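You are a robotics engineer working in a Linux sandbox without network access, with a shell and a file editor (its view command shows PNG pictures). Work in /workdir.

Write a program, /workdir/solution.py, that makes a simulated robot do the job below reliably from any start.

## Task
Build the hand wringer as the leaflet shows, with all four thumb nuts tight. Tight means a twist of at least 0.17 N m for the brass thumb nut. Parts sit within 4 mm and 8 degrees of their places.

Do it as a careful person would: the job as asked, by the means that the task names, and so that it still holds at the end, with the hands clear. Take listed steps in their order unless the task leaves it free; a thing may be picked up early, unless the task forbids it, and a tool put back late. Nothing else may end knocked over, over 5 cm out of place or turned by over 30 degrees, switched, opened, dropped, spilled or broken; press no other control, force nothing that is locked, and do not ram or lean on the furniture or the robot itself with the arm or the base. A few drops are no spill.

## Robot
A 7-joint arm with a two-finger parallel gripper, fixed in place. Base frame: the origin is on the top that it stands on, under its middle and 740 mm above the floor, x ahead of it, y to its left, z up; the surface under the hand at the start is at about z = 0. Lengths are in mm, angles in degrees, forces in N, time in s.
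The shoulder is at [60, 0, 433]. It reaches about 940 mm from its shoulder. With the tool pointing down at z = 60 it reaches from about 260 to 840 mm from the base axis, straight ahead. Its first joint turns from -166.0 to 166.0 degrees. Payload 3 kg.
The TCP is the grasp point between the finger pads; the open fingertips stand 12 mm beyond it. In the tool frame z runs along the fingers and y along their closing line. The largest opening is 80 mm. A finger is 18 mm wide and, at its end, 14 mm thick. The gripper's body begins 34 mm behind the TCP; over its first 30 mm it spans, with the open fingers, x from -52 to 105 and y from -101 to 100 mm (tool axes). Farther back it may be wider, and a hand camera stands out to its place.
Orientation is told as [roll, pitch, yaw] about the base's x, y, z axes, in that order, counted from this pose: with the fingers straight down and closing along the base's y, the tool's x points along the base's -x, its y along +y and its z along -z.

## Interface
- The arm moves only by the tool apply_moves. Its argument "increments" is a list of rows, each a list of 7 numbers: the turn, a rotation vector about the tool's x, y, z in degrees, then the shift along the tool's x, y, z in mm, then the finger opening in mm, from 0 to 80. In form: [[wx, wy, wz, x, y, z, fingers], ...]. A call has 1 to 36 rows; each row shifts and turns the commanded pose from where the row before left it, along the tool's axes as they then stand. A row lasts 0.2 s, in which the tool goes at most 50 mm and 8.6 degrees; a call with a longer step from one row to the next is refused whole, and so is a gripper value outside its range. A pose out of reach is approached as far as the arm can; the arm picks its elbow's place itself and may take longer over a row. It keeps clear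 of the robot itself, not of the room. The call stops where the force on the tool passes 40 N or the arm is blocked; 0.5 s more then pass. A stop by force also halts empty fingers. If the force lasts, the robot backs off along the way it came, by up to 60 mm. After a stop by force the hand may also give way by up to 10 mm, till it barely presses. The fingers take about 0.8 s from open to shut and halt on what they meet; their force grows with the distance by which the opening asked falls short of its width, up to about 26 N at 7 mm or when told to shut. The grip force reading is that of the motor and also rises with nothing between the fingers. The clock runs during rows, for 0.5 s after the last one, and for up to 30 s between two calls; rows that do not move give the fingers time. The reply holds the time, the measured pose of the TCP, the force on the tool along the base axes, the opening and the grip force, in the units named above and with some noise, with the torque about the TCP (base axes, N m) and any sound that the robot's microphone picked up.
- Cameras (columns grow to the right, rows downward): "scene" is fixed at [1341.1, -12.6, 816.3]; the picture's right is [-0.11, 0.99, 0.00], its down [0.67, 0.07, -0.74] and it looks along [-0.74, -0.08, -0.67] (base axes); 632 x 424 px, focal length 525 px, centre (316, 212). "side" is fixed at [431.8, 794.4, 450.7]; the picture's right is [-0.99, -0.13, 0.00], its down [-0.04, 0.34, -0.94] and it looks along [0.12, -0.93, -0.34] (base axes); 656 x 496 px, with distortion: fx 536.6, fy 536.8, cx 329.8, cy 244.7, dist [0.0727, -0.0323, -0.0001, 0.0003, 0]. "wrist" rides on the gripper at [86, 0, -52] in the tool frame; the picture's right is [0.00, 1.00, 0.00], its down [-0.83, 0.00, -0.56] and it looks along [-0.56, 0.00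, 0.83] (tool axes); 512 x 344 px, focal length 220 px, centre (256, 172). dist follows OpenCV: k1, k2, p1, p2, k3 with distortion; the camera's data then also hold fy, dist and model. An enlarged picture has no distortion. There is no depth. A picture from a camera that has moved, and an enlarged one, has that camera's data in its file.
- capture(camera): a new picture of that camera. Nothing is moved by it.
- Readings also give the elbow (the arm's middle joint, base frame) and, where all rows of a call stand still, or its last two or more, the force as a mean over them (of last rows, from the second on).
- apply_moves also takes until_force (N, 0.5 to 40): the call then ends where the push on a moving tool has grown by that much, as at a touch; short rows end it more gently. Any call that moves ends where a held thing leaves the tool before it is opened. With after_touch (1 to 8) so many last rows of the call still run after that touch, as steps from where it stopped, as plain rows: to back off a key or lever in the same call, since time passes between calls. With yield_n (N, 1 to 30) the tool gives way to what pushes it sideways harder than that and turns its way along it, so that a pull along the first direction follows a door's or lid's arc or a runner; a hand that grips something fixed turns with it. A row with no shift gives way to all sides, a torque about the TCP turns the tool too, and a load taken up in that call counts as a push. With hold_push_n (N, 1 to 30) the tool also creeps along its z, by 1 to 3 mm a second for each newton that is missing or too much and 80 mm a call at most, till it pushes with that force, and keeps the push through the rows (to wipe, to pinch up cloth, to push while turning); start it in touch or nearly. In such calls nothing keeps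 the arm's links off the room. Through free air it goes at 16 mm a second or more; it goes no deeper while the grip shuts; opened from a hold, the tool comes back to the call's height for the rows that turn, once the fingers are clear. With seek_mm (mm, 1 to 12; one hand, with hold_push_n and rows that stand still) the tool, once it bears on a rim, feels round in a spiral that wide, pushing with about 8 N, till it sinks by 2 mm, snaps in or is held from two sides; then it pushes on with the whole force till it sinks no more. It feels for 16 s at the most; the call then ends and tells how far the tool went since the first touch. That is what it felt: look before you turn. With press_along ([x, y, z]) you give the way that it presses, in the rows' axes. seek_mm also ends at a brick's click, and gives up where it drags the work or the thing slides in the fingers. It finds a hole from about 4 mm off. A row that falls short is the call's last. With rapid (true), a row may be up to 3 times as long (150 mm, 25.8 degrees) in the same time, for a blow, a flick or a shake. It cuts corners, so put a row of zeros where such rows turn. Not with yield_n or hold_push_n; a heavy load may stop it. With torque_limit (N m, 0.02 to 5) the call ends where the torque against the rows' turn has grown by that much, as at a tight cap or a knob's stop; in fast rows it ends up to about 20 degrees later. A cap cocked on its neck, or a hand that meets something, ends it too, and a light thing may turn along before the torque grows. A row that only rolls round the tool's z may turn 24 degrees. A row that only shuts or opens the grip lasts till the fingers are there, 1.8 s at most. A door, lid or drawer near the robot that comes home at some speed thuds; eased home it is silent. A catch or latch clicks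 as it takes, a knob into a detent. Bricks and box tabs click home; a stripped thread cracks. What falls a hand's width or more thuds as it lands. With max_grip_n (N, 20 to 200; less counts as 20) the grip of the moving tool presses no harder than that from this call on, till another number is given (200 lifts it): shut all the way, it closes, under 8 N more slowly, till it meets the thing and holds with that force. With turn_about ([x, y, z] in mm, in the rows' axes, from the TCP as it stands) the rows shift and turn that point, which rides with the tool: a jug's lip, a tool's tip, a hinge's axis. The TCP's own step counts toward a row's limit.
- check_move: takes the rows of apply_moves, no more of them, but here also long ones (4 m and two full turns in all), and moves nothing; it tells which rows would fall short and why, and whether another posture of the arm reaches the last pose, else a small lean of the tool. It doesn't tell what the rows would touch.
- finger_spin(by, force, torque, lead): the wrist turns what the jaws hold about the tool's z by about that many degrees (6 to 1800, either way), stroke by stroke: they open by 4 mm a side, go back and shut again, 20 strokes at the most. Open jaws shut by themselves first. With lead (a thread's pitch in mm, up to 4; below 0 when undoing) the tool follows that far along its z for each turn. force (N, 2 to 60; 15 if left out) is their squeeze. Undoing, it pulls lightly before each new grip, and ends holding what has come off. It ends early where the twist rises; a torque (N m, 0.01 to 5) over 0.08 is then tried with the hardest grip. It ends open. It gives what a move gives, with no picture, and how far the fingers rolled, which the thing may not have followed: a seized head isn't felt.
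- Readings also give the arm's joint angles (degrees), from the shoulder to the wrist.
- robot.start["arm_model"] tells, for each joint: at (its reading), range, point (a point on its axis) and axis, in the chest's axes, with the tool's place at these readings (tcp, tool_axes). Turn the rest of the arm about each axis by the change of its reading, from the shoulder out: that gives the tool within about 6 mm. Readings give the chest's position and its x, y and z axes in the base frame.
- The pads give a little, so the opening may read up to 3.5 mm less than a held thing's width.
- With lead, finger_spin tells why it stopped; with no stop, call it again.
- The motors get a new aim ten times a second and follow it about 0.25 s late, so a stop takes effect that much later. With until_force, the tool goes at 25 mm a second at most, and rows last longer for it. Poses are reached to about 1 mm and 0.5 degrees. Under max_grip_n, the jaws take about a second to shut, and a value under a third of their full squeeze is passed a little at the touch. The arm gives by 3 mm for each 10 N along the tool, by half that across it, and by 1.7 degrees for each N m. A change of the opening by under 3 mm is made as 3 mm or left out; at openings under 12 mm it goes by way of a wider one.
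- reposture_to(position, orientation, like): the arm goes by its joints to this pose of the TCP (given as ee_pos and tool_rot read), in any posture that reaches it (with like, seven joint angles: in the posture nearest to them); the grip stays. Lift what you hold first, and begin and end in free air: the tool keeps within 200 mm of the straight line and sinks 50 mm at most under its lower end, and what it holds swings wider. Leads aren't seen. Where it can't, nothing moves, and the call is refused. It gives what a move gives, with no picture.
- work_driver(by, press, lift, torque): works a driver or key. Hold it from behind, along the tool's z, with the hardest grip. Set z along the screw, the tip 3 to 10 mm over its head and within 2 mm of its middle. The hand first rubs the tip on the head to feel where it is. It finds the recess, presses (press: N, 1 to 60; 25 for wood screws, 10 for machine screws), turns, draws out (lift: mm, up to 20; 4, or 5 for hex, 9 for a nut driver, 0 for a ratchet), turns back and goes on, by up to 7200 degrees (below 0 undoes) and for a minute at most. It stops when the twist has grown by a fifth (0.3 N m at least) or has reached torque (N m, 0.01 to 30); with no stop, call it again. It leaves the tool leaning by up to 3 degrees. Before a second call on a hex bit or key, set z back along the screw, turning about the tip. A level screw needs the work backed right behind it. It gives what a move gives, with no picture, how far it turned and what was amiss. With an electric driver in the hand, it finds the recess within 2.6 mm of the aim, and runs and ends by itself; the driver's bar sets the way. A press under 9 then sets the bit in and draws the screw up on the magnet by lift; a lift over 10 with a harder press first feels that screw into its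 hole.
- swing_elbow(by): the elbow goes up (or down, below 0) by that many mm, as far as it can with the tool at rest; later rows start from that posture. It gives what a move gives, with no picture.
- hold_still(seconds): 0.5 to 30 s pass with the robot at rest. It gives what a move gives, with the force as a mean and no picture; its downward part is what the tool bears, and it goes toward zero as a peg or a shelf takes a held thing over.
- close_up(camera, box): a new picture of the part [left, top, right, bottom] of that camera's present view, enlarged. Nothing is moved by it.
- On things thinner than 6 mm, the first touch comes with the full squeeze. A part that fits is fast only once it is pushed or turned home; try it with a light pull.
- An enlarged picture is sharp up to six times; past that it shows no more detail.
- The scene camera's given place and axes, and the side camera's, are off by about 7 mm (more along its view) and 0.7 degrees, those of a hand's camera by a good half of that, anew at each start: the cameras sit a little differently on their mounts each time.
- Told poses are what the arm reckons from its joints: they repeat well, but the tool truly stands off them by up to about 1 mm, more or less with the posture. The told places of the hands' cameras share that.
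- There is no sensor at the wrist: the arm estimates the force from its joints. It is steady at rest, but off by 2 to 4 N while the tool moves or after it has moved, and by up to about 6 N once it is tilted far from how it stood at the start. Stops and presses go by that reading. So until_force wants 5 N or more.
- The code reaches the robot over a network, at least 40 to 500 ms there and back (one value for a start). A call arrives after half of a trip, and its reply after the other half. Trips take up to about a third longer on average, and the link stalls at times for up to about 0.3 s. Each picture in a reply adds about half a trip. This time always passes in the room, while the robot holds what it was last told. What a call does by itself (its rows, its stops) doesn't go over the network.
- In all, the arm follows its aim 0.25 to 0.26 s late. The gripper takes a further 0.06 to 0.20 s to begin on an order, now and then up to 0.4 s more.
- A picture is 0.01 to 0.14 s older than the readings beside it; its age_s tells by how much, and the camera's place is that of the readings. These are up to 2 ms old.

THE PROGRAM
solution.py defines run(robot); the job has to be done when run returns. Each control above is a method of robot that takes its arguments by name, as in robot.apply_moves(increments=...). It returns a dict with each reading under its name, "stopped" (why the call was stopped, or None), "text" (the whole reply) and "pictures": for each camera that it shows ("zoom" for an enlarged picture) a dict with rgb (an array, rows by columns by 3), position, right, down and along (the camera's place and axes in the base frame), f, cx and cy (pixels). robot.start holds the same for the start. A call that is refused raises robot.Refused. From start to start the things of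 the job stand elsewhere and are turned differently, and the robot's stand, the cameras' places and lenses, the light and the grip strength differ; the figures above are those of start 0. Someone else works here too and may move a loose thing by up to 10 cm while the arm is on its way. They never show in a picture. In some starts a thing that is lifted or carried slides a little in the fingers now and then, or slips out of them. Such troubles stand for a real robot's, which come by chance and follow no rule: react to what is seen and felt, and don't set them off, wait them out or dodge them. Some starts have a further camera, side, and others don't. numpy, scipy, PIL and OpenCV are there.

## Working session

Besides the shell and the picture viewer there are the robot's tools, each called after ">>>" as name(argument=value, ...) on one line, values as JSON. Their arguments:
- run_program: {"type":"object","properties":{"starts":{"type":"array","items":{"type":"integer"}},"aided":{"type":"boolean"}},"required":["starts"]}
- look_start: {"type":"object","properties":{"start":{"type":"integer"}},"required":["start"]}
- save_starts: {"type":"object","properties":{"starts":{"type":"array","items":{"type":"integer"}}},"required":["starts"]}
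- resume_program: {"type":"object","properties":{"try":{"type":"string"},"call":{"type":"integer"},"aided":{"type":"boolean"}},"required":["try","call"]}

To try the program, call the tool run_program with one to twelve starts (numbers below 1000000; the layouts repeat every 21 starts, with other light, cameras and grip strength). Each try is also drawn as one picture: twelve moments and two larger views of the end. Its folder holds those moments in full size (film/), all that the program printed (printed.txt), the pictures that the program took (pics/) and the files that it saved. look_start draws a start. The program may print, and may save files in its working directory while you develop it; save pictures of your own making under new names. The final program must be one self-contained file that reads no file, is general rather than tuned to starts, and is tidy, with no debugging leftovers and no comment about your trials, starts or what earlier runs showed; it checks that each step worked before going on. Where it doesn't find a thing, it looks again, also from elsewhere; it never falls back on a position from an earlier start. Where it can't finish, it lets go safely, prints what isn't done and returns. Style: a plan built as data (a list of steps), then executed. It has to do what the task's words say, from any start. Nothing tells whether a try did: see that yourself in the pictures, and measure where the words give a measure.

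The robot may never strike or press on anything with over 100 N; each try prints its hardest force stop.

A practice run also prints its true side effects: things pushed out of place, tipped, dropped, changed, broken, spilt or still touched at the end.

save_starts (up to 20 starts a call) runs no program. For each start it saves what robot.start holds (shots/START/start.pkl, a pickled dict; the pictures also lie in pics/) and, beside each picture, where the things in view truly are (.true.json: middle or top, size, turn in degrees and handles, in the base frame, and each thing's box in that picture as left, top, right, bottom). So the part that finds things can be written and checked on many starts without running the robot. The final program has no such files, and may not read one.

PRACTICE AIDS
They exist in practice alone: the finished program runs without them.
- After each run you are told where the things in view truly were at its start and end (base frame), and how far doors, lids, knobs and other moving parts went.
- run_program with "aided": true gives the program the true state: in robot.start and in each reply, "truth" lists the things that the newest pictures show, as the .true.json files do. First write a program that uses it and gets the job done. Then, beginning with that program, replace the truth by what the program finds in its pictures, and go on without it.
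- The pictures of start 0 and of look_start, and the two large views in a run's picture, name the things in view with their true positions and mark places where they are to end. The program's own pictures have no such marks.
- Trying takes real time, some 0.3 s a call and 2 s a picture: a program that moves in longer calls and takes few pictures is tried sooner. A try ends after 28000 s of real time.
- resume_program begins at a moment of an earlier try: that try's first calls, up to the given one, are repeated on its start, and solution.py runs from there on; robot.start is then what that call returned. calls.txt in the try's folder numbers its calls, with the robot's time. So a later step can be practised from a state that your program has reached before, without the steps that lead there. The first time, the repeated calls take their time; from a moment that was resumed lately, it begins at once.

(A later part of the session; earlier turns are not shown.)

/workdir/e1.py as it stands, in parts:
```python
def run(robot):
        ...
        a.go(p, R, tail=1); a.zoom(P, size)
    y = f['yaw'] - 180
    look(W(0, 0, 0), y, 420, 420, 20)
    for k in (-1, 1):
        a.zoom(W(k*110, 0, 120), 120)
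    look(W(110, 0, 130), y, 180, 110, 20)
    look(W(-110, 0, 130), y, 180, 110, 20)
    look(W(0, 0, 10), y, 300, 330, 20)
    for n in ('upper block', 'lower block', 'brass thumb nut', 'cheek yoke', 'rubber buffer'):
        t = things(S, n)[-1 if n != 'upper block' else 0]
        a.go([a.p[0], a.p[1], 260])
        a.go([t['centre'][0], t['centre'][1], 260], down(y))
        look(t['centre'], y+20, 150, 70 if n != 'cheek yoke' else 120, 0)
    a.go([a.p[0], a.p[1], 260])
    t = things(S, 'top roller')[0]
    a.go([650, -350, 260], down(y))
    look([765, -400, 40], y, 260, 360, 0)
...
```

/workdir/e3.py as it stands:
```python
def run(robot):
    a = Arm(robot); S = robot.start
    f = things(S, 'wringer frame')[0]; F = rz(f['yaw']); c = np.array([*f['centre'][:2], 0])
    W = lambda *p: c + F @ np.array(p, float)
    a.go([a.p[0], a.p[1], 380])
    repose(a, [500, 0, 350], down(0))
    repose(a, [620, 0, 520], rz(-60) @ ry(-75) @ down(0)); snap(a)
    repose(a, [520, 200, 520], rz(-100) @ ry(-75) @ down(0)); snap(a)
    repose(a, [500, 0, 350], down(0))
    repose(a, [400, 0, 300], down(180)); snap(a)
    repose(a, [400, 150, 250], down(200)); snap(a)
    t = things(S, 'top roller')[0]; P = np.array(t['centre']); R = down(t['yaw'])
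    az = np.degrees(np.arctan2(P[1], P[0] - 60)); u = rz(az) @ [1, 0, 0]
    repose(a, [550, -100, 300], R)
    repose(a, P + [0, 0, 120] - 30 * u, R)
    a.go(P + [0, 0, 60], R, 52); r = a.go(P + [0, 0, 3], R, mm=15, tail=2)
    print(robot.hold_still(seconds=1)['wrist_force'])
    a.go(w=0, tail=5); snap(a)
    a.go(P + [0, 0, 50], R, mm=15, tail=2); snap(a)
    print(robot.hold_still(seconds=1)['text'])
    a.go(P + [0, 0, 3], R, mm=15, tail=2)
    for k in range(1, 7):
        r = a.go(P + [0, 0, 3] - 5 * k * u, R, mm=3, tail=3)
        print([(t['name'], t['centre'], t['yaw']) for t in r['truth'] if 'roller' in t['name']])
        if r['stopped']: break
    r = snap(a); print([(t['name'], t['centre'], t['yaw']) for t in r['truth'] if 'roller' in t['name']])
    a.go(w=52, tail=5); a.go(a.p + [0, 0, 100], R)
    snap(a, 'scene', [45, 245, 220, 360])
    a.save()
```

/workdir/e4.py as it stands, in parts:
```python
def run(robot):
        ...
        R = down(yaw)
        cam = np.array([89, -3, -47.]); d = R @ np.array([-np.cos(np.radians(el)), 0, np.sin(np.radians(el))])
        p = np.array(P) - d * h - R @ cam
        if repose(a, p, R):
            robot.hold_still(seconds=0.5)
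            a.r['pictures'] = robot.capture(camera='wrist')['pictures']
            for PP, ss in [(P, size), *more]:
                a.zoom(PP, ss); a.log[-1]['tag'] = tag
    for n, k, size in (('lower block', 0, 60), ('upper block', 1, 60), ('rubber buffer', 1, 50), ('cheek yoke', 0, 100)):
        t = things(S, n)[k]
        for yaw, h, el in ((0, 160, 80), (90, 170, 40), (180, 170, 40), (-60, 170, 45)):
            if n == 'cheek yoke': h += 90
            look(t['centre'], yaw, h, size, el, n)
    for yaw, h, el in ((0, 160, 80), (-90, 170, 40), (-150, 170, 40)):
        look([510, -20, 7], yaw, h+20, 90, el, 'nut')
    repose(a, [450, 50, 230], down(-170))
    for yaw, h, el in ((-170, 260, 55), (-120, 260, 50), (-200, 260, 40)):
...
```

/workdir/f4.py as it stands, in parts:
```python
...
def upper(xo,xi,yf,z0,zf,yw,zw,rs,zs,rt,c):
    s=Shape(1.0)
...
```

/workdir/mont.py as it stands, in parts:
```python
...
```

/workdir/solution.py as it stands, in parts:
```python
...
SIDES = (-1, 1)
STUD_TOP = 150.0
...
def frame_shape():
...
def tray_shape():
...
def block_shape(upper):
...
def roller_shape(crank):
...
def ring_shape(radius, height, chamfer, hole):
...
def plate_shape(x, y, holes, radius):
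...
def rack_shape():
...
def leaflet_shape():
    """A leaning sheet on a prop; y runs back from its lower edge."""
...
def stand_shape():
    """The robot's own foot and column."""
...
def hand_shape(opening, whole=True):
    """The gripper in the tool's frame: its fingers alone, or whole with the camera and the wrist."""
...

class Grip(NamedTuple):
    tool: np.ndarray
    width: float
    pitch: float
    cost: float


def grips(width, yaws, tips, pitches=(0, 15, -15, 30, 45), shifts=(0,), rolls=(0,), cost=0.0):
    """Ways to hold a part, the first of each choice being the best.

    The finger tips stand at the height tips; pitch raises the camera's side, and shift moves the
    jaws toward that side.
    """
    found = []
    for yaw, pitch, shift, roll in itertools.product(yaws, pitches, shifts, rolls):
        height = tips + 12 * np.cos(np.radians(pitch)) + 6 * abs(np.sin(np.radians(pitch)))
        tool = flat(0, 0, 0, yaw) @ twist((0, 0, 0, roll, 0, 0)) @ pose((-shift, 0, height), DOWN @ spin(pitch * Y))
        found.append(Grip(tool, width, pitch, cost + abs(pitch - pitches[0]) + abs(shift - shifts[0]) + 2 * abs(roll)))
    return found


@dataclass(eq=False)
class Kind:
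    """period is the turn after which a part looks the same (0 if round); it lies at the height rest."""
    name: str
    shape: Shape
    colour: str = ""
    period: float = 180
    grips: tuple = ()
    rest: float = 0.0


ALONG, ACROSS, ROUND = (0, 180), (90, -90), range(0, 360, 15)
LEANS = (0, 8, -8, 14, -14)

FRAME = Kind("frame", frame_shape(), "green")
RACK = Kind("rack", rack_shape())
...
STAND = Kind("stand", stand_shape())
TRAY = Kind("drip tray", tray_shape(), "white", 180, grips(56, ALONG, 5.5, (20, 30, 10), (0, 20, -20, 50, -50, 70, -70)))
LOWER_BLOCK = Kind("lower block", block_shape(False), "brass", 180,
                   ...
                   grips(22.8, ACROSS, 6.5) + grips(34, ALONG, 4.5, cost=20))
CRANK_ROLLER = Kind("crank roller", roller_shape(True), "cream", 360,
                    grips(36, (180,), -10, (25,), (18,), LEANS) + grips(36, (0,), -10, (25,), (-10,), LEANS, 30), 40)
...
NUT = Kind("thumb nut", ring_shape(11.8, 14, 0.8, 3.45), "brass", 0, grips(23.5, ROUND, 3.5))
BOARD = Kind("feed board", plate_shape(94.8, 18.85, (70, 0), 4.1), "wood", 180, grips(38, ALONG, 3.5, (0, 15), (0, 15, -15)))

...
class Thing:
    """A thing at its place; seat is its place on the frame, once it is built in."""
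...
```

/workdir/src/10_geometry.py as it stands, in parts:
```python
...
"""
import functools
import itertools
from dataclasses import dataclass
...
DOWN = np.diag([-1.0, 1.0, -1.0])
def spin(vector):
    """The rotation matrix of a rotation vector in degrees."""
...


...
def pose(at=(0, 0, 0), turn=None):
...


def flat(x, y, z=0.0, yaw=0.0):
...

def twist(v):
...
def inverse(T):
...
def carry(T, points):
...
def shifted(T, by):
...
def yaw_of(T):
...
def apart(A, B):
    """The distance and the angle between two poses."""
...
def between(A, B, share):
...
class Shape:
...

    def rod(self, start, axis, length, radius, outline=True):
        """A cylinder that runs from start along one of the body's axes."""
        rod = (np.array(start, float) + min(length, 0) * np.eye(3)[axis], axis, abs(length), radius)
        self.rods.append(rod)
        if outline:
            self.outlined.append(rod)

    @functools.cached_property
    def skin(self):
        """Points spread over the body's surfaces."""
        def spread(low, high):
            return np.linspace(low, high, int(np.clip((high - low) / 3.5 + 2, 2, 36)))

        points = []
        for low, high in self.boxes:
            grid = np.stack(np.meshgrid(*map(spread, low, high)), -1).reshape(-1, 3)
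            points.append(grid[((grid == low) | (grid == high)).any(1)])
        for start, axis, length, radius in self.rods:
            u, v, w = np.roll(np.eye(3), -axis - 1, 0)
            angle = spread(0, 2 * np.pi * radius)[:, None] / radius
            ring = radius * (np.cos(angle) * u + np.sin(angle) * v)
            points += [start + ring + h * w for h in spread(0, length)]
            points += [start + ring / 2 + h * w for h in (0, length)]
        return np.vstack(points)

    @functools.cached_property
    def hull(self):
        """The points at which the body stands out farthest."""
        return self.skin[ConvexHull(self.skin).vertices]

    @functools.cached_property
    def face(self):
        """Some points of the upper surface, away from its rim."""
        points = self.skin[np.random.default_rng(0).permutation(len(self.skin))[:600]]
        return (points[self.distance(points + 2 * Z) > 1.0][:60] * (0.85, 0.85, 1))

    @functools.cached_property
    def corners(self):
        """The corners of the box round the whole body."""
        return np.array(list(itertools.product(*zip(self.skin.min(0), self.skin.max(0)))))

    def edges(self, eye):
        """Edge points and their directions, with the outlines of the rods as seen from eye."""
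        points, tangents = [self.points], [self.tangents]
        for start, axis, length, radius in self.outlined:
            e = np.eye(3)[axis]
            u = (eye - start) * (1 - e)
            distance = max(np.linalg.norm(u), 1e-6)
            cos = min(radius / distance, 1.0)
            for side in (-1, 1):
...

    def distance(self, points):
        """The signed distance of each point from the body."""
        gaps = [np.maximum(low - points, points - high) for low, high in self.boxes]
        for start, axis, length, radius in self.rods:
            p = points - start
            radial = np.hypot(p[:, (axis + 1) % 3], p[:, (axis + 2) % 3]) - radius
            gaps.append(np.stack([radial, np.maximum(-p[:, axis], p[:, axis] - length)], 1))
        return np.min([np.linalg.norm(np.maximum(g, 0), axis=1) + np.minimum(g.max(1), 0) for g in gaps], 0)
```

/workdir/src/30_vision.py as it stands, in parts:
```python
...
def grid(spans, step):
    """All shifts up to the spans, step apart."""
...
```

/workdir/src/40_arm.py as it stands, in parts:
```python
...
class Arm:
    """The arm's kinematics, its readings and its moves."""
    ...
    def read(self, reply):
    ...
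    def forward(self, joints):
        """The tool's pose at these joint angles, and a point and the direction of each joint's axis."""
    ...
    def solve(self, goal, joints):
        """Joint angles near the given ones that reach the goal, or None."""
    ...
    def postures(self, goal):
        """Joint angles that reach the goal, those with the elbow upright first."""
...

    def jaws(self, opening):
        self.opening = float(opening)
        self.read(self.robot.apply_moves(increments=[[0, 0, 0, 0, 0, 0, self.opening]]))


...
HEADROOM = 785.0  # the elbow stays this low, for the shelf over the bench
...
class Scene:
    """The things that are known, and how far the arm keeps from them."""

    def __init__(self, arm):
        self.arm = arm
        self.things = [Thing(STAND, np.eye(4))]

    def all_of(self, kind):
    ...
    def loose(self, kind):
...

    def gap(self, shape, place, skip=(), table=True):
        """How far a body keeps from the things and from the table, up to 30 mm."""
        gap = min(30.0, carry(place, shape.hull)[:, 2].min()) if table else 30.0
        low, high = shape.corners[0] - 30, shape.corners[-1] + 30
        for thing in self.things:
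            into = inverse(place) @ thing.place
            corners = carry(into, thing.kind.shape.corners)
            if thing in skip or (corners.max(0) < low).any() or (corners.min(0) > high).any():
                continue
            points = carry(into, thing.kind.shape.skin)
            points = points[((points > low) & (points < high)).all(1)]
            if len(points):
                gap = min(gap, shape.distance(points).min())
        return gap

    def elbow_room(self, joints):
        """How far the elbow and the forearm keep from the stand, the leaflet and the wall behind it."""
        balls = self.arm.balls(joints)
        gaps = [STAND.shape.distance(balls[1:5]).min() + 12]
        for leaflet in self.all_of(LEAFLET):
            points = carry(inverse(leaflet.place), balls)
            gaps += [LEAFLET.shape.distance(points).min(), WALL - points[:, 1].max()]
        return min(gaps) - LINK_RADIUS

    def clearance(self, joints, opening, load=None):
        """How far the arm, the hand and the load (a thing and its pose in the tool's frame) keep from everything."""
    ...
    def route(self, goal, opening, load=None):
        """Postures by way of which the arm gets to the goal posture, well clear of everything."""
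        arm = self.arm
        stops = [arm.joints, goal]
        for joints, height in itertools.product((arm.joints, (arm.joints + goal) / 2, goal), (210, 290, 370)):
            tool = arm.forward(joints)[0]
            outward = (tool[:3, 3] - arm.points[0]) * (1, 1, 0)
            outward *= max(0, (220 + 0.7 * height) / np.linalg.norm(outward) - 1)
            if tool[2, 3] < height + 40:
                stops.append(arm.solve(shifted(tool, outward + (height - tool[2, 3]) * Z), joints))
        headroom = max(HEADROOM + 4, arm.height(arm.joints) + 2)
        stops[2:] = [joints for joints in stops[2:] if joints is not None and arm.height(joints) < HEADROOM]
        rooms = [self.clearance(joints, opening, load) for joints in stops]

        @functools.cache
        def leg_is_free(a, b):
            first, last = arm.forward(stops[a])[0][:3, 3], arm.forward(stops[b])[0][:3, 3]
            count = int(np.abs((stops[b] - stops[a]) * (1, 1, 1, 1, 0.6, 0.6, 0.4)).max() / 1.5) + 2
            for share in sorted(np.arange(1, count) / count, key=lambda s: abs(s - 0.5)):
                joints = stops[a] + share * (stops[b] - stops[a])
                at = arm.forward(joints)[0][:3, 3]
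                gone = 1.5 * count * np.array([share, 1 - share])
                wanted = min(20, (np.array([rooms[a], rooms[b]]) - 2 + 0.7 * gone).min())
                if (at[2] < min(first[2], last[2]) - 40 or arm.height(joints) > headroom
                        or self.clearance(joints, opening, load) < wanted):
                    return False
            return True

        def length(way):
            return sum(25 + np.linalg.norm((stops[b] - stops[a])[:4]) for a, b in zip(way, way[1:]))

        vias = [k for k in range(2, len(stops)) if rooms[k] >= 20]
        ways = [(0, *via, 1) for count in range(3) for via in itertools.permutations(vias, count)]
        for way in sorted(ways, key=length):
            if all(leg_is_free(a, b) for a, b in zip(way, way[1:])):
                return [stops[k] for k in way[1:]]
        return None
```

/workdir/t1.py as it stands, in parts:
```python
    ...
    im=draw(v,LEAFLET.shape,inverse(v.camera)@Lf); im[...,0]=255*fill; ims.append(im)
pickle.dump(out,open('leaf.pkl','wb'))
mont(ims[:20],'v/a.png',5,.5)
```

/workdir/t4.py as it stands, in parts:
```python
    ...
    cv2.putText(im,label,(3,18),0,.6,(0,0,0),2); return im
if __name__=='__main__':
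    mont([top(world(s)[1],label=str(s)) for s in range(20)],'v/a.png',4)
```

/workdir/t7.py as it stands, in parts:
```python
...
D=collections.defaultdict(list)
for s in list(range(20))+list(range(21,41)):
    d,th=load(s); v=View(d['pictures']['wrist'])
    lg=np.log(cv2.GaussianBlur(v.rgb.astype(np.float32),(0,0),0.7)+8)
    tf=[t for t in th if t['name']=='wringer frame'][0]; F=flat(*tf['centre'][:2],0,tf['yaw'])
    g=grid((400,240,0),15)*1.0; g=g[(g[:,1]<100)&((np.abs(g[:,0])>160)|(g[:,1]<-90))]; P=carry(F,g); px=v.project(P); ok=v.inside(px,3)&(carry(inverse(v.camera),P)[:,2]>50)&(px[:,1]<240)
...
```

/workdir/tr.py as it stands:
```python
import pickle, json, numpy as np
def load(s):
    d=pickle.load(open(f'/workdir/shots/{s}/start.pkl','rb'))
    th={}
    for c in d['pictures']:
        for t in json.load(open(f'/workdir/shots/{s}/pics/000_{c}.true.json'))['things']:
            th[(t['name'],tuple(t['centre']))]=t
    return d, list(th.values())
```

```bash
cd /workdir && python3 - <<'EOF'
p='src/20_parts.py'; s=open(p).read()
a=s.index("ALONG, ACROSS, ROUND ="); b=s.index("@dataclass(eq=False)\nclass Thing")
s=s[:a]+'''# Colours beside the table's: the ranges of log(red / green), log(green / blue) and log(green).
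GREEN = ((-3, -0.15), (0.02, 1), (-3, 0.3))
BLUE = ((-3, -0.2), (-2, -0.12), (-2, 0.5))
RED = ((0.55, 3), (-0.4, 0.4), (-3, 0.5))
BRASS = ((-0.1, 0.55), (0.42, 3), (-2, 2))
BLACK = ((-0.13, 0.13), (-0.15, 0.2), (-4, -0.55))
WOOD = ((0.02, 0.25), (0.15, 0.42), (-0.1, 1))
WHITE = ((-0.08, 0.08), (-0.1, 0.12), (0.2, 2))
CREAM = ((-0.08, 0.1), (0.07, 0.28), (0.05, 2))

ALONG, ACROSS, ROUND = (0, 180), (90, -90), range(0, 360, 15)
LEANS = (0, 6, -6, 11, -11)

FRAME = Kind("frame", frame_shape(), GREEN)
RACK = Kind("rack", rack_shape())
LEAFLET = Kind("leaflet", leaflet_shape(), period=360)
STAND = Kind("stand", stand_shape())
TRAY = Kind("drip tray", tray_shape(), WHITE, 180, grips(56, ALONG, 5.5, (20, 30, 10), (0, 20, -20, 45, -45, 65, -65)))
LOWER_BLOCK = Kind("lower block", block_shape(False), BRASS, 180,
                   grips(22.8, ACROSS, 2.5) + grips(34, ALONG, 2.5, cost=20))
UPPER_BLOCK = Kind("upper block", block_shape(True), BLACK, 180,
                   grips(22.8, ACROSS, 6.5) + grips(34, ALONG, 4.5, cost=20))
CRANK_ROLLER = Kind("crank roller", roller_shape(True), CREAM, 360,
                    grips(36, (180,), -10, (25, 12, 35), (18, 3, 33), LEANS)
                    + grips(36, (0,), -10, (25, 12, 35), (-18, -3, -33), LEANS), 40)
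TOP_ROLLER = Kind("top roller", roller_shape(False), BLUE, 180, grips(36, ALONG, -10, (25, 12, 35), (0, 20, -20), LEANS), 40)
BUFFER = Kind("rubber buffer", ring_shape(9.48, 16, 1.2, 4.46), RED, 0, grips(19, ROUND, 3.5))
YOKE = Kind("yoke", plate_shape(8.85, 35.9, (0, 25), 3.7), GREEN, 180,
            grips(18, ACROSS, 2.5) + grips(18, ACROSS, 2.5, (0, 20, -20), (20, -20), cost=60) + grips(72, ALONG, 2.5, cost=60))
NUT = Kind("thumb nut", ring_shape(11.8, 14, 0.8, 3.45), BRASS, 0, grips(23.5, ROUND, 3.5))
BOARD = Kind("feed board", plate_shape(94.8, 18.85, (70, 0), 4.1), WOOD, 180,
             grips(38, ALONG, 3.5, (0, 15), (0, 15, -15, 35, -35)))
ROLLERS = (CRANK_ROLLER, TOP_ROLLER)
HAULS = grips(36, ALONG, -10, (0, 25, -20), (0, 40, -40, 75, -75), (0, 8, -8))  # on the top roller, to draw the rack


'''+s[b:]
s=s.replace('''    colour: str = ""
''','''    colour: tuple = ()
''').replace('''    rest: float = 0.0

''','''    rest: float = 0.0

    @property
    def size(self):
        return np.ptp(self.shape.corners, axis=0).max()

''',1)
s=s.replace('''class Grip(NamedTuple):
    tool: np.ndarray
    width: float
    pitch: float
    cost: float
''','''@dataclass(eq=False)
class Grip:
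    """The tool's pose in a part's frame, and the same without its roll about the part's x."""
    tool: np.ndarray
    upright: np.ndarray
    width: float
    pitch: float
    cost: float
''')
s=s.replace('''        tool = flat(0, 0, 0, yaw) @ twist((0, 0, 0, roll, 0, 0)) @ pose((-shift, 0, height), DOWN @ spin(pitch * Y))
        found.append(Grip(tool, width, pitch, cost + abs(pitch - pitches[0]) + abs(shift - shifts[0]) + 2 * abs(roll)))
''','''        tool = flat(0, 0, 0, yaw) @ pose((-shift, 0, height), DOWN @ spin(pitch * Y))
        found.append(Grip(twist((0, 0, 0, roll, 0, 0)) @ tool, tool, width, pitch,
                          cost + abs(pitch - pitches[0]) + abs(shift - shifts[0]) + 2 * abs(roll)))
''')
open(p,'w').write(s)

p='src/10_geometry.py'; s=open(p).read()
s=s.replace("import functools\n","import contextlib\nimport functools\n")
open(p,'w').write(s)

p='src/40_arm.py'; s=open(p).read()
s=s.replace('''    def __init__(self, arm):
        self.arm = arm
        self.things = [Thing(STAND, np.eye(4))]
''','''    def __init__(self, arm, things):
        self.arm, self.things = arm, list(things)
''')
s=s.replace('''    def gap(self, shape, place, skip=(), table=True):''','''    def move_frame(self, place):
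        self.frame.place = place
        for thing in self.things:
            if thing.seat is not None:
                thing.place = place @ thing.seat

    def gap(self, shape, place, skip=(), table=True):''')
s=s.replace('''        stops = [arm.joints, goal]
        for joints, height in itertools.product((arm.joints, (arm.joints + goal) / 2, goal), (210, 290, 370)):
''','''        outward = (arm.tool[:3, 3] - arm.points[0]) * (1, 1, 0)
        stops = [arm.joints, goal, arm.solve(shifted(arm.tool, 70 * outward / np.linalg.norm(outward)), arm.joints)]
        for joints, height in itertools.product((arm.joints, (arm.joints + goal) / 2, goal), (210, 290, 370)):
''')
s=s.replace('''        headroom = max(HEADROOM + 4, arm.height(arm.joints) + 2)
''','').replace("arm.height(joints) > headroom","arm.height(joints) > HEADROOM + 4")
s=s.replace("if rooms[k] >= 20]","if rooms[k] >= min(20, rooms[0])]")
s=s.replace("list(range","list(range")
s=s.replace('''    def jaws(self, opening):''','''    def settle(self):
        self.read(self.robot.hold_still(seconds=0.5))

    def jaws(self, opening):''')
open(p,'w').write(s)
EOF
cat > src/60_plan.py <<'EOF'


# ---------------------------------------------------------------- the plan, and how to take and to put a part

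class Step(NamedTuple):
    """A part and its seat on the frame.

    It first meets the frame at the height entry and is let go at the height release, leaning outward by lean.
    """
    kind: Kind
    seat: tuple
    entry: float
    release: float
    lean: float = 0.0

    def __str__(self):
        return f"{self.kind.name} at {self.seat[:2]}"


PLAN = [
    Step(TRAY, (0, 0, 10), 14, 10),
    *(Step(LOWER_BLOCK, (a * 112, 0, 20), 125, 89) for a in SIDES),
    Step(CRANK_ROLLER, (0, 0, 46), 139, 46),
    Step(TOP_ROLLER, (0, 0, 82), 139, 82),
    *(Step(UPPER_BLOCK, (a * 112, 0, 94), 125, 95.5) for a in SIDES),
    *(Step(BUFFER, (a * 112, 0, 108), 125, 108) for a in SIDES),
    *(Step(YOKE, (a * 112, 0, 125.2), 150, 125.2) for a in SIDES),
    *(Step(NUT, (a * 112, b * 25, 135.2), 150, 148) for b in SIDES for a in SIDES),
    *(Step(BOARD, (0, b * 54, 48), 58, 53, -b * 13) for b in SIDES[::-1]),
]
LIFT = 30.0
RACK_PLAY = 35.0  # how far from its place the rack may be left


class Take(NamedTuple):
    """How a thing is taken: the grip, the opening of the jaws and the posture above it."""
    cost: float
    thing: Thing
    grip: Grip
    opening: float
    joints: np.ndarray


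class Put(NamedTuple):
    """How a part is built in: its turn on the frame and the posture above the frame."""
    cost: float
    turn: float
    joints: np.ndarray


def standoff(kind):
    """The shift of the tool from a grip back to where the camera sees the whole part."""
    return pose((0, 0, -120 if kind.size > 100 else -65))


def clear_height(kind):
    """The height at which a part passes over the studs."""
    return STUD_TOP + 15 - kind.shape.corners[0, 2]


@contextlib.contextmanager
def supposing(things, motion):
    """Moves things in thought, for the time of a with block."""
    places = [thing.place for thing in things]
    for thing in things:
        thing.place = motion @ thing.place
    try:
        yield
    finally:
        for thing, place in zip(things, places):
            thing.place = place


class Planner:
    """Chooses grips and postures that the arm reaches without touching anything."""

    def __init__(self, arm, scene):
        self.arm, self.scene = arm, scene
        self.failed = []

    def beside(self, more=(), without=()):
        """A planner for the scene with some things added and some left out."""
        return Planner(self.arm, Scene(self.arm, [t for t in self.scene.things if t not in without] + list(more)))

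    def over_seat(self, step, turn, height):
        """The place of a part on its way into its seat."""
        x, y, _ = step.seat
        return self.scene.frame.place @ twist((x, y, height, step.lean, 0, 0)) @ flat(0, 0, 0, turn)

    def follow(self, tools, opening, skip):
        """The cost of going through these poses and the posture at the last one, or None."""
        if any(self.scene.gap(hand_shape(round(opening)), tool, skip) < 1.2 for tool in tools[1:]):
            return None
        for joints in self.arm.postures(tools[0]):
            cost = 0.3 * abs(joints[2])
            for tool in tools:
                before, joints = joints, self.arm.solve(tool, joints)
                if (joints is None or np.abs(joints - before).max() > 45 or self.arm.height(joints) > HEADROOM
                        or self.scene.elbow_room(joints) < 8):
                    break
                cost += np.maximum(0, 12 - np.minimum(joints - self.arm.low, self.arm.high - joints)).sum()
            else:
                return cost, joints
        return None

    def take(self, thing, grip):
        tool = thing.place @ grip.tool
        for play in (12, 8, 5):
            opening = min(80.0, grip.width + play)
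            hand = hand_shape(round(opening))
            gap = self.scene.gap(hand, tool, [thing], table=False)
            if gap > 2 and carry(tool, hand.hull)[:, 2].min() > 1.5:
                above = tool @ standoff(thing.kind)
                way = self.follow([tool, shifted(tool, LIFT * Z), between(tool, above, 0.5), above], opening, [thing])
                cost = grip.cost + 3 * max(0, 8 - gap) + 2 * (12 - play) + 40 * self.failed.count((thing, grip))
                return way and Take(cost + way[0], thing, grip, opening, way[1])
        return None

    def any_take(self, thing):
        best = None
        for grip in sorted(thing.kind.grips, key=lambda grip: grip.cost):
            take = self.take(thing, grip) if best is None or grip.cost < best.cost else None
            if take and (best is None or take.cost < best.cost):
                best = take
        return best

    def puts(self, step, in_hand, width, skip):
        """The ways to build in a part that has this pose in the tool's frame."""
        opening = width + 5
        for turn in np.arange(0, 360, step.kind.period or 30):
            tools = [self.over_seat(step, turn, height) @ inverse(in_hand)
                     for height in (step.release, step.entry + 5, clear_height(step.kind))]
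            gap = self.scene.gap(hand_shape(round(opening)), tools[0], skip)
            way = gap > 0.7 and self.follow(tools, opening, skip)
            if way:
                yield Put(way[0] + 3 * max(0, 5 - gap), turn, way[1])

    def ways(self, step):
        """The best way to take a loose part that also lets the arm build it in, or None."""
        things, best, known = self.scene.loose(step.kind), None, {}
        for grip, thing in sorted(itertools.product(step.kind.grips, things), key=lambda pair: pair[0].cost):
            if best and grip.cost >= best.cost:
                break
            take = None if step.kind is NUT and grip.pitch else self.take(thing, grip)
            if take is None:
                continue
            like = grip if step.kind.period else next(g for g in step.kind.grips if g.pitch == grip.pitch)
            if like not in known:
                held = like.upright if step.kind is TOP_ROLLER else like.tool
                known[like] = list(self.puts(step, inverse(held), like.width, [thing]))
            for put in known[like]:
                turning = abs(take.joints[6] - self.arm.joints[6]) + abs(take.joints[6] - put.joints[6])
                cost = take.cost + put.cost + 0.03 * turning
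                if best is None or cost < best.cost:
                    best = take._replace(cost=cost)
        return best

    def riders(self):
        """The rack and the rollers on it."""
        return [*self.scene.all_of(RACK), *self.scene.loose(TOP_ROLLER), *self.scene.loose(CRANK_ROLLER)]

    def haul(self, step, drawn):
        """How to draw the rack on so that the arm gets at the step's roller: a take (None if it stays) and a distance.

        The rack has been drawn toward the robot by drawn so far. Returns None if no distance will do.
        """
        riders = self.riders()
        top, options = riders[1], []
        for distances in (np.arange(0, 125 - drawn, 5), np.arange(-5, -RACK_PLAY - drawn - 1, -5)):
            for distance in distances:
                with supposing(riders, pose(distance * riders[0].place[:3, 1])):
                    if distance and min(self.scene.gap(t.kind.shape, t.place, riders, table=False) for t in riders) < 5:
                        break
                    far = abs(drawn + distance) > RACK_PLAY
                    toll = (30 if distance else 0) + abs(distance) / 2 + (30 if far else 0)
                    if (far and step.kind is TOP_ROLLER) or any(cost < toll for cost, _ in options):
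                        continue
                    take = self.ways(step)
                    if take:
                        options.append((take.cost + toll, distance))
        for _, distance in sorted(options):
            if not distance:
                return None, 0
            for grip in sorted(HAULS, key=lambda grip: grip.cost):
                takes = []
                for share in (0, 0.33, 0.67, 1):
                    with supposing(riders, pose(share * distance * riders[0].place[:3, 1])):
                        takes.append(self.take(top, grip) if all(takes) else None)
                if all(takes):
                    return min(takes[::3], key=lambda take: take.opening)._replace(joints=takes[0].joints), distance
        return None

    def in_the_way(self, step, drawn):
        """A thing that has to be laid elsewhere before the step can be done, or None."""
        scene = self.scene
        others = [t for t in scene.things if t.kind.grips and t.seat is None and t.kind not in ROLLERS]
        if step.kind in ROLLERS:
            haul, riders = self.beside(without=others).haul(step, drawn), self.riders()
            with supposing(riders, pose((haul[1] if haul else 0) * riders[0].place[:3, 1])):
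                return next((t for t in others if Scene(self.arm, riders).gap(t.kind.shape, t.place, table=False) < 6), None)
        parts = scene.loose(step.kind)
        for part in parts:
            if self.any_take(part):
                return part
        for part in parts:
            for other in sorted(others, key=lambda t: scene.gap(part.kind.shape, part.place, set(scene.things) - {t}, False)):
                if other is not part and self.beside(without=[other]).any_take(part) and self.any_take(other):
                    return other
        return None

    def with_rollers(self):
        """A planner for the scene with the rollers in the frame as well."""
        return self.beside([Thing(s.kind, self.over_seat(s, 0, s.seat[2])) for s in PLAN if s.kind in ROLLERS])

    def hemmed_in(self):
        """A part that can be taken now, but not once the rollers are in, or None."""
        later = self.with_rollers().beside(without=self.riders()[1:])
        parts = [t for t in self.scene.things if t.kind.grips and t.seat is None and t.kind not in ROLLERS]
        return next((part for part in parts if not later.any_take(part) and self.any_take(part)), None)

    def spot(self, take, bench):
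        """A free place within the bench's outline to lay the thing, where it is easy to take again, or None."""
        thing, frame, later = take.thing, self.scene.frame.place, self.with_rollers()
        if self.scene.loose(CRANK_ROLLER):
            riders = self.riders()
            later = later.beside(Thing(t.kind, shifted(t.place, d * riders[0].place[:3, 1])) for t in riders for d in (35, 70))
        easy = [grip for grip in thing.kind.grips if grip.cost == 0]
        points = carry(frame, grid((450, 300, 0), 15)) * (1, 1, 0)
        points = points[np.argsort(np.linalg.norm(points - thing.place[:3, 3], axis=1))]
        for room, (x, y, _) in itertools.product((24, 14), points):
            for yaw in yaw_of(frame) + np.arange(0, 360, 45):
                place = flat(x, y, 0, yaw)
                corners = carry(place, thing.kind.shape.corners)[:, :2]
                if (corners @ bench[:, :2].T + bench[:, 2]).max() > 0 or apart(place, thing.place)[0] < 12:
                    continue
                if later.scene.gap(thing.kind.shape, place, [thing], table=False) < room:
                    continue
                with supposing([thing], place @ inverse(thing.place)):
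                    again = next(filter(None, (later.take(thing, grip) for grip in easy)), None)
                    if again and again.cost < 40 - room and self.take(thing, take.grip):
                        return place
        return None
EOF
cat > t2.py <<'EOF'
from dev import *
from tr import load
leaf=pickle.load(open('leaf.pkl','rb'))
KN={'wringer frame':FRAME,'drip tray':TRAY,'crank roller':CRANK_ROLLER,'top roller':TOP_ROLLER,'lower block':LOWER_BLOCK,'upper block':UPPER_BLOCK,'rubber buffer':BUFFER,'cheek yoke':YOKE,'feed board':BOARD,'brass thumb nut':NUT}
def world(s):
    d,th=load(s)
    class R: start=d
    arm=Arm(R); sc=Scene(arm,[Thing(STAND,np.eye(4))]); sc.things.append(Thing(LEAFLET,leaf[s if s!=12 else 33]))
    for t in th:
        k=KN.get(t['name'])
        if not k: continue
        T=flat(*t['centre'][:2],k.rest,t.get('yaw',0) if k.period else 0)
        if k is CRANK_ROLLER: T=T@flat(-28.5,0)
        if not any(o.kind is k and apart(o.place,T)[0]<5 for o in sc.things): sc.things.append(Thing(k,T))
    a,b=sc.all_of(TOP_ROLLER)[0].place,sc.all_of(CRANK_ROLLER)[0].place
    d=a[:2,3]-b[:2,3]
    sc.things.append(Thing(RACK,flat(*(a[:2,3]+b[:2,3])/2,0,yaw_of(a)+(180 if a[:2,1]@d<0 else 0))))
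    return arm,sc,Planner(arm,sc)
def goto(arm,sc,q,op,load=None):
    r=sc.route(q,op,load); arm.joints=q; arm.tool=arm.forward(q)[0]; return '/%s'%(len(r) if r else 'NOROUTE')
def lifted(arm,tk):
    arm.tool=shifted(tk.thing.place@tk.grip.tool,LIFT*Z); arm.joints=arm.solve(arm.tool,tk.joints)
def simulate(arm,sc,pl,out):
    drawn=0
    bench=ConvexHull(np.vstack([[(0,0)]]+[carry(t.place,t.kind.shape.corners)[:,:2] for t in sc.things if t.kind is not STAND])).equations
    def aside(t):
        tk=pl.any_take(t); pc=tk and pl.spot(tk,bench)
        if pc is None: out.append('<NOSPOT %s>'%t.kind.name); return False
        o='<%s %s>%s'%(t.kind.name,carry(inverse(sc.frame.place),t.place[:3,3])[:2].round(),carry(inverse(sc.frame.place),pc[:3,3])[:2].round()); o+=goto(arm,sc,tk.joints,tk.opening); lifted(arm,tk)
        t.place=pc; t2=pl.take(t,tk.grip); out.append(o+goto(arm,sc,t2.joints,tk.grip.width,(t,inverse(tk.grip.tool)))); return True
    for st in PLAN:
        th=sc.loose(st.kind)
        if not th: out.append('-'); continue
        tk=None
        for _ in range(5):
            if st.kind is CRANK_ROLLER and (t:=pl.hemmed_in()):
                if aside(t): continue
            if st.kind in ROLLERS:
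                h=pl.haul(st,drawn)
                if h and h[1]:
                    out.append('[haul %d c%d]'%(h[1],h[0].grip.cost)+goto(arm,sc,h[0].joints,h[0].opening)); drawn+=h[1]; R=pl.riders(); d=h[1]*R[0].place[:3,1]
                    for t in R: t.place=shifted(t.place,d)
                    continue
            tk=pl.ways(st)
            if tk: break
            t=pl.in_the_way(st,drawn)
            if not t or not aside(t): break
        if tk is None: out.append(st.kind.name.upper()+'!'+str(th[0].place[:2,3].round())); thing=th[0]
        else:
            thing=tk.thing; o=st.kind.name[:2]+'%d'%tk.cost+goto(arm,sc,tk.joints,tk.opening); lifted(arm,tk)
            ih=inverse(tk.grip.upright if st.kind is TOP_ROLLER else tk.grip.tool); put=min(pl.puts(st,ih,tk.grip.width,[thing]),key=lambda p:p.cost,default=None)
            out.append(o+(goto(arm,sc,put.joints,tk.grip.width,(thing,ih)) if put else '/NOPUT'))
        thing.seat=flat(*st.seat); thing.place=sc.frame.place@thing.seat
if __name__=='__main__':
  for s in eval(sys.argv[1]):
    t0=time.time(); out=[]; simulate(*world(s),out)
    print(s,' '.join(out),'%.0fs'%(time.time()-t0),flush=True)
EOF
sed -i "s/^COL=.*/COL={GREEN:(0,120,0),WHITE:(160,160,160),BRASS:(0,170,220),BLACK:(0,0,0),CREAM:(120,200,200),BLUE:(220,100,0),RED:(0,0,255),WOOD:(60,140,200),():(200,0,200)}/" t4.py
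export OMP_NUM_THREADS=1 OPENBLAS_NUM_THREADS=1; (timeout 560 python3 t2.py 'range(0,10)' > v/o1.txt 2>&1 &  timeout 560 python3 t2.py 'range(10,20)' > v/o2.txt 2>&1; wait); cat v/o1.txt v/o2.txt
```

```text
0 dr50/1/2 lo13/1/2 lo11/2/2 [haul 80 c36]/2 cr4/1/2 [haul -45 c20]/2 to7/1/2 up36/2/2 up68/2/2 ru4/2/2 ru5/2/2 yo23/2/NOROUTE yo8/2/NOROUTE th9/NOROUTE/NOROUTE <thumb nut [296.  46.]>[240.  -0.]/3/1 th15/1/NOROUTE - - fe23/2/2 fe28/2/2 247s
1 dr13/1/2 lo13/1/2 lo13/2/2 [haul 30 c0]/2 cr43/1/2 to9/2/2 up17/2/2 up10/2/2 ru4/2/2 ru5/2/2 yo7/2/3 yo69/2/NOROUTE th7/2/2 <thumb nut [295.  43.]>[255.   0.]/2/2 th14/1/2 - - fe17/2/2 <feed board [ -73. -133.]>[ -45. -165.]/1/1 fe24/1/2 132s
10 <NOSPOT drip tray> DRIP TRAY![102. 287.] lo15/1/2 lo15/2/2 cr22/2/2 to5/2/2 up13/1/2 up17/2/2 ru4/2/2 ru4/2/2 yo7/2/NOROUTE yo70/2/2 th46/NOROUTE/NOROUTE <thumb nut [333. -74.]>[ 270. -135.]/2/1 th12/1/2 - - fe15/2/2 fe14/1/2 268s
```

```bash
cd /workdir && export OMP_NUM_THREADS=1 OPENBLAS_NUM_THREADS=1; timeout 400 python3 -m cProfile -o v/prof t2.py '[1]'; python3 -c "
import pstats; pstats.Stats('v/prof').sort_stats('cumtime').print_stats(22)" | cut -c1-130 | tail -26
```

```text
1 dr13/1/2 lo13/1/2 lo13/2/2 [haul 30 c0]/2 cr43/1/2 to9/2/2 up17/2/2 up10/2/2 ru4/2/2 ru5/2/2 yo7/2/3 yo69/2/NOROUTE th7/2/2 <thumb nut [295.  43.]>[255.   0.]/2/2 th14/1/2 - - fe17/2/2 <feed board [ -73. -133.]>[ -45. -165.]/1/1 fe24/1/2 141s

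   ncalls  tottime  percall  cumtime  percall filename:lineno(function)
    390/1    0.019    0.000  141.602  141.602 {built-in method builtins.exec}
        1    0.000    0.000  141.602  141.602 t2.py:1(<module>)
        1    0.001    0.001  141.056  141.056 t2.py:23(simulate)
     8322    0.171    0.000  125.974    0.015 <string>:106(take)
    33186   10.082    0.000  109.992    0.003 <string>:149(gap)
    92262   22.131    0.000   78.626    0.001 <string>:200(distance)
     1494    0.006    0.000   73.641    0.049 {built-in method builtins.next}
        2    0.000    0.000   67.326   33.663 t2.py:26(aside)
        2    0.015    0.007   64.276   32.138 <string>:221(spot)
     5608    0.012    0.000   63.557    0.011 <string>:239(<genexpr>)
  5592456   57.081    0.000   57.081    0.000 {method 'reduce' of 'numpy.ufunc' objects}
       46    0.017    0.000   52.847    1.149 <string>:138(ways)
     2829    0.065    0.000   48.454    0.017 <string>:90(follow)
        3    0.002    0.001   43.375   14.458 <string>:162(haul)
  2302845    0.886    0.000   34.447    0.000 {method 'max' of 'numpy.ndarray' objects}
    10522    2.416    0.000   24.736    0.002 <string>:37(solve)
     3681    0.091    0.000   22.363    0.006 <string>:68(postures)
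     4666    0.013    0.000   21.749    0.005 {built-in method builtins.any}
    11111    0.039    0.000   21.734    0.002 <string>:92(<genexpr>)
    99782    1.120    0.000   19.118    0.000 <string>:39(error)
```

```bash
cd /workdir && python3 - <<'EOF'
p='src/10_geometry.py'; s=open(p).read()
a=s.index("    def distance(self, points):")
s=s[:a]+'''    @functools.cached_property
    def solids(self):
        """Boxes and rods alike: the order of their axes, their middles, their half sizes and their radii."""
        solids = [((0, 1, 2), (low + high) / 2, (high - low) / 2, 0) for low, high in self.boxes]
        for start, axis, length, radius in self.rods:
            order = np.roll((0, 1, 2), -axis - 1)
            solids.append((order, start[order] + length / 2 * Z, length / 2 * Z, radius))
        order, *sizes = map(np.array, zip(*solids))
        return order.T, *(size.T[..., None].astype(np.float32) for size in sizes)

    def distance(self, points):
        """The signed distance of each point from the body."""
        def join(a, b):
            return np.sqrt(np.maximum(a, 0) ** 2 + np.maximum(b, 0) ** 2) + np.minimum(np.maximum(a, b), 0)

        order, middles, halves, radii = self.solids
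        u, v, w = np.abs(points.T.astype(np.float32)[order] - middles) - halves
        return join(join(u, v) - radii, w).min(0)

    @functools.cached_property
    def patches(self):
        """The skin in patches that reach 14 mm from their middles: the middles, and the patch of each point."""
        cells, patch = np.unique(np.round(self.skin / 16), axis=0, return_inverse=True)
        return 16 * cells, patch.ravel()

    def gap(self, other, place, most):
        """How far another body at this place in the body's frame keeps from it, up to most."""
        corners = carry(place, other.corners)
        if (corners.max(0) < self.corners[0] - most).any() or (corners.min(0) > self.corners[-1] + most).any():
            return most
        middles, patch = other.patches
        rough = self.distance(carry(place, middles))
        near = rough - 14 < min(most, rough.min() + 14)
        return self.distance(carry(place, other.skin[near[patch]])).min(initial=most)
'''
open(p,'w').write(s)
p='src/40_arm.py'; s=open(p).read()
a=s.index("        low, high = shape.corners[0] - 30"); b=s.index("    def elbow_room")
s=s[:a]+'''        into = inverse(place)
        for thing in self.things:
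            if thing not in skip and gap > -1:
                gap = shape.gap(thing.kind.shape, into @ thing.place, gap)
        return gap

'''+s[b:]
open(p,'w').write(s)
p='src/60_plan.py'; s=open(p).read()
s=s.replace('''        points = points[np.argsort(''','''        points = points[np.abs(np.linalg.norm(points - self.arm.points[0] * (1, 1, 0), axis=1) - 480) < 220]
        points = points[np.argsort(''')
s=s.replace('''                    again = next(filter(None, (later.take(thing, grip) for grip in easy)), None)
                    if again and again.cost < 40 - room and self.take(thing, take.grip):
''','''                    again = filter(None, (later.take(thing, grip) for grip in easy))
                    if self.take(thing, take.grip) and any(other.cost < 40 - room for other in again):
''')
open(p,'w').write(s)
EOF
export OMP_NUM_THREADS=1 OPENBLAS_NUM_THREADS=1; timeout 400 python3 -m cProfile -o v/prof t2.py '[0]'; python3 -c "
import pstats; pstats.Stats('v/prof').sort_stats('cumtime').print_stats(16)" | cut -c1-130 | tail -20
```

```text
0 dr50/1/2 lo13/1/2 lo11/2/2 [haul 80 c36]/2 cr4/1/2 [haul -45 c20]/2 to7/1/2 up36/2/2 up68/2/2 ru4/2/2 ru5/2/2 yo23/2/NOROUTE yo8/2/NOROUTE th9/NOROUTE/NOROUTE <thumb nut [296.  46.]>[240.  -0.]/3/1 th15/1/NOROUTE - - fe23/2/2 fe28/2/2 43s

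   ncalls  tottime  percall  cumtime  percall filename:lineno(function)
    390/1    0.018    0.000   43.967   43.967 {built-in method builtins.exec}
        1    0.000    0.000   43.967   43.967 t2.py:1(<module>)
        1    0.001    0.001   43.438   43.438 t2.py:23(simulate)
     4014    0.079    0.000   37.319    0.009 <string>:106(take)
     3173    0.087    0.000   32.522    0.010 <string>:90(follow)
    12892    2.110    0.000   22.912    0.002 <string>:37(solve)
       45    0.010    0.000   19.368    0.430 <string>:138(ways)
     4741    0.078    0.000   18.978    0.004 <string>:68(postures)
    93281    1.052    0.000   18.038    0.000 <string>:39(error)
        4    0.002    0.001   16.763    4.191 <string>:162(haul)
    20535    0.630    0.000   15.180    0.001 <string>:149(gap)
5074/4143    0.009    0.000   14.382    0.003 {built-in method builtins.any}
   350343    2.140    0.000   14.232    0.000 <string>:225(gap)
        1    0.000    0.000   13.450   13.450 t2.py:26(aside)
   119997    6.659    0.000   13.136    0.000 <string>:27(forward)
        1    0.004    0.004   11.577   11.577 <string>:221(spot)
```

```bash
cd /workdir && cat > t8.py <<'EOF'
import t2
from t2 import *
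g0=t2.goto
def goto(arm,sc,q,op,load=None):
    q0=arm.joints.copy(); T0=arm.tool
    r=g0(arm,sc,q,op,load)
    if 'NO' in r:
        print('from',q0.round(),T0[:3,3].round(),'room %.1f'%sc.clearance(q0,op,load),'to',q.round(),arm.tool[:3,3].round(),'room %.1f'%sc.clearance(q,op,load),'h',arm.height(q0).round(),arm.height(q).round(),load and load[0].kind.name)
        for j,h in itertools.product((q0,(q0+q)/2,q),(210,290,370)):
            tool=arm.forward(j)[0]; o=(tool[:3,3]-arm.points[0])*(1,1,0); o*=max(0,(220+.7*h)/np.linalg.norm(o)-1)
            s=arm.solve(shifted(tool,o+(h-tool[2,3])*Z),j); print('   ',h,None if s is None else (s.round(),round(sc.clearance(s,op,load),1),arm.height(s).round()))
        n[0]+=1
        if n[0]>=int(sys.argv[2]): sys.exit()
    return r
n=[0]; t2.goto=goto
simulate(*world(int(sys.argv[1])),[])
EOF
python3 t8.py 0 3
```

```text
from [-11.  35.   0. 161.   0. -17.  28.] [362. -58.  44.] room 12.0 to [-27.  33.   0. 112.   0.  35. -73.] [ 609. -285.  179.] room 15.0 h 643.0 653.0 yoke
    210 (array([-11.,  -2.,   0., 162.,   0.,  19.,  28.]), 30.0, np.float64(751.0))
    290 (array([-11.,  -7.,   0., 151.,   0.,  36.,  28.]), 30.0, np.float64(757.0))
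    370 (array([-11.,  -7.,   0., 137.,   0.,  51.,  28.]), 30.0, np.float64(757.0))
    210 (array([-19.,  12.,   0., 142.,   0.,  26., -23.]), np.float32(30.0), np.float64(725.0))
    290 (array([-19.,   1.,   0., 141.,   0.,  38., -23.]), np.float32(30.0), np.float64(748.0))
    370 (array([-19.,  -7.,   0., 137.,   0.,  51., -23.]), 30.0, np.float64(757.0))
    210 (array([-27.,  30.,  -0., 112.,   0.,  38., -73.]), np.float32(30.0), np.float64(667.0))
    290 (array([-27.,  21.,  -0., 111.,  -0.,  47., -73.]), np.float32(30.0), np.float64(697.0))
    370 (array([-27.,  15.,  -0., 108.,  -0.,  57., -73.]), 30.0, np.float64(729.0))
from [ -6.  35.   0. 156.   0. -11.  44.] [404. -39.  44.] room 17.7 to [-18.   9.   0. 154.   0.  16. -64.] [ 447. -129.  179.] room 15.0 h 644.0 731.0 yoke
    210 (array([ -6.,  -2.,   0., 162.,   0.,  19.,  44.]), np.float32(30.0), np.float64(751.0))
    290 (array([ -6.,  -7.,   0., 151.,   0.,  36.,  44.]), 30.0, np.float64(757.0))
    370 (array([ -6.,  -7.,   0., 137.,  -0.,  51.,  44.]), 30.0, np.float64(757.0))
    210 (array([-12.,   1.,   0., 159.,  -0.,  20., -10.]), np.float32(30.0), np.float64(748.0))
    290 (array([-12.,  -7.,   0., 151.,  -0.,  36., -10.]), np.float32(30.0), np.float64(757.0))
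    370 (array([-12.,  -7.,   0., 137.,  -0.,  51., -10.]), 30.0, np.float64(757.0))
    210 (array([-18.,   4.,   0., 155.,   0.,  22., -64.]), np.float32(30.0), np.float64(743.0))
    290 (array([-18.,  -7.,  -0., 151.,  -0.,  36., -64.]), np.float32(30.0), np.float64(757.0))
    370 (array([-18.,  -7.,  -0., 137.,  -0.,  51., -64.]), 30.0, np.float64(757.0))
from [-18.   9.   0. 154.   0.  16. -64.] [ 447. -129.  179.] room 28.4 to [-22.  26.   0. 165.   0. -11. -52.] [ 345. -117.   81.] room 20.7 h 731.0 680.0 None
    210 (array([-18.,   4.,   0., 155.,   0.,  22., -64.]), np.float32(30.0), np.float64(743.0))
    290 (array([-18.,  -7.,  -0., 151.,  -0.,  36., -64.]), np.float32(30.0), np.float64(757.0))
    370 (array([-18.,  -7.,  -0., 137.,  -0.,  51., -64.]), 30.0, np.float64(757.0))
    210 (array([-20.,  -2.,   0., 162.,   0.,  19., -58.]), np.float32(30.0), np.float64(751.0))
    290 (array([-20.,  -7.,   0., 151.,  -0.,  36., -58.]), np.float32(30.0), np.float64(757.0))
    370 (array([-20.,  -7.,   0., 137.,  -0.,  51., -58.]), 30.0, np.float64(757.0))
    210 (array([-22.,  -2.,   0., 162.,   0.,  19., -52.]), np.float32(30.0), np.float64(751.0))
    290 (array([-22.,  -7.,   0., 151.,   0.,  36., -52.]), np.float32(30.0), np.float64(757.0))
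    370 (array([-22.,  -7.,   0., 137.,   0.,  51., -52.]), 30.0, np.float64(757.0))
```

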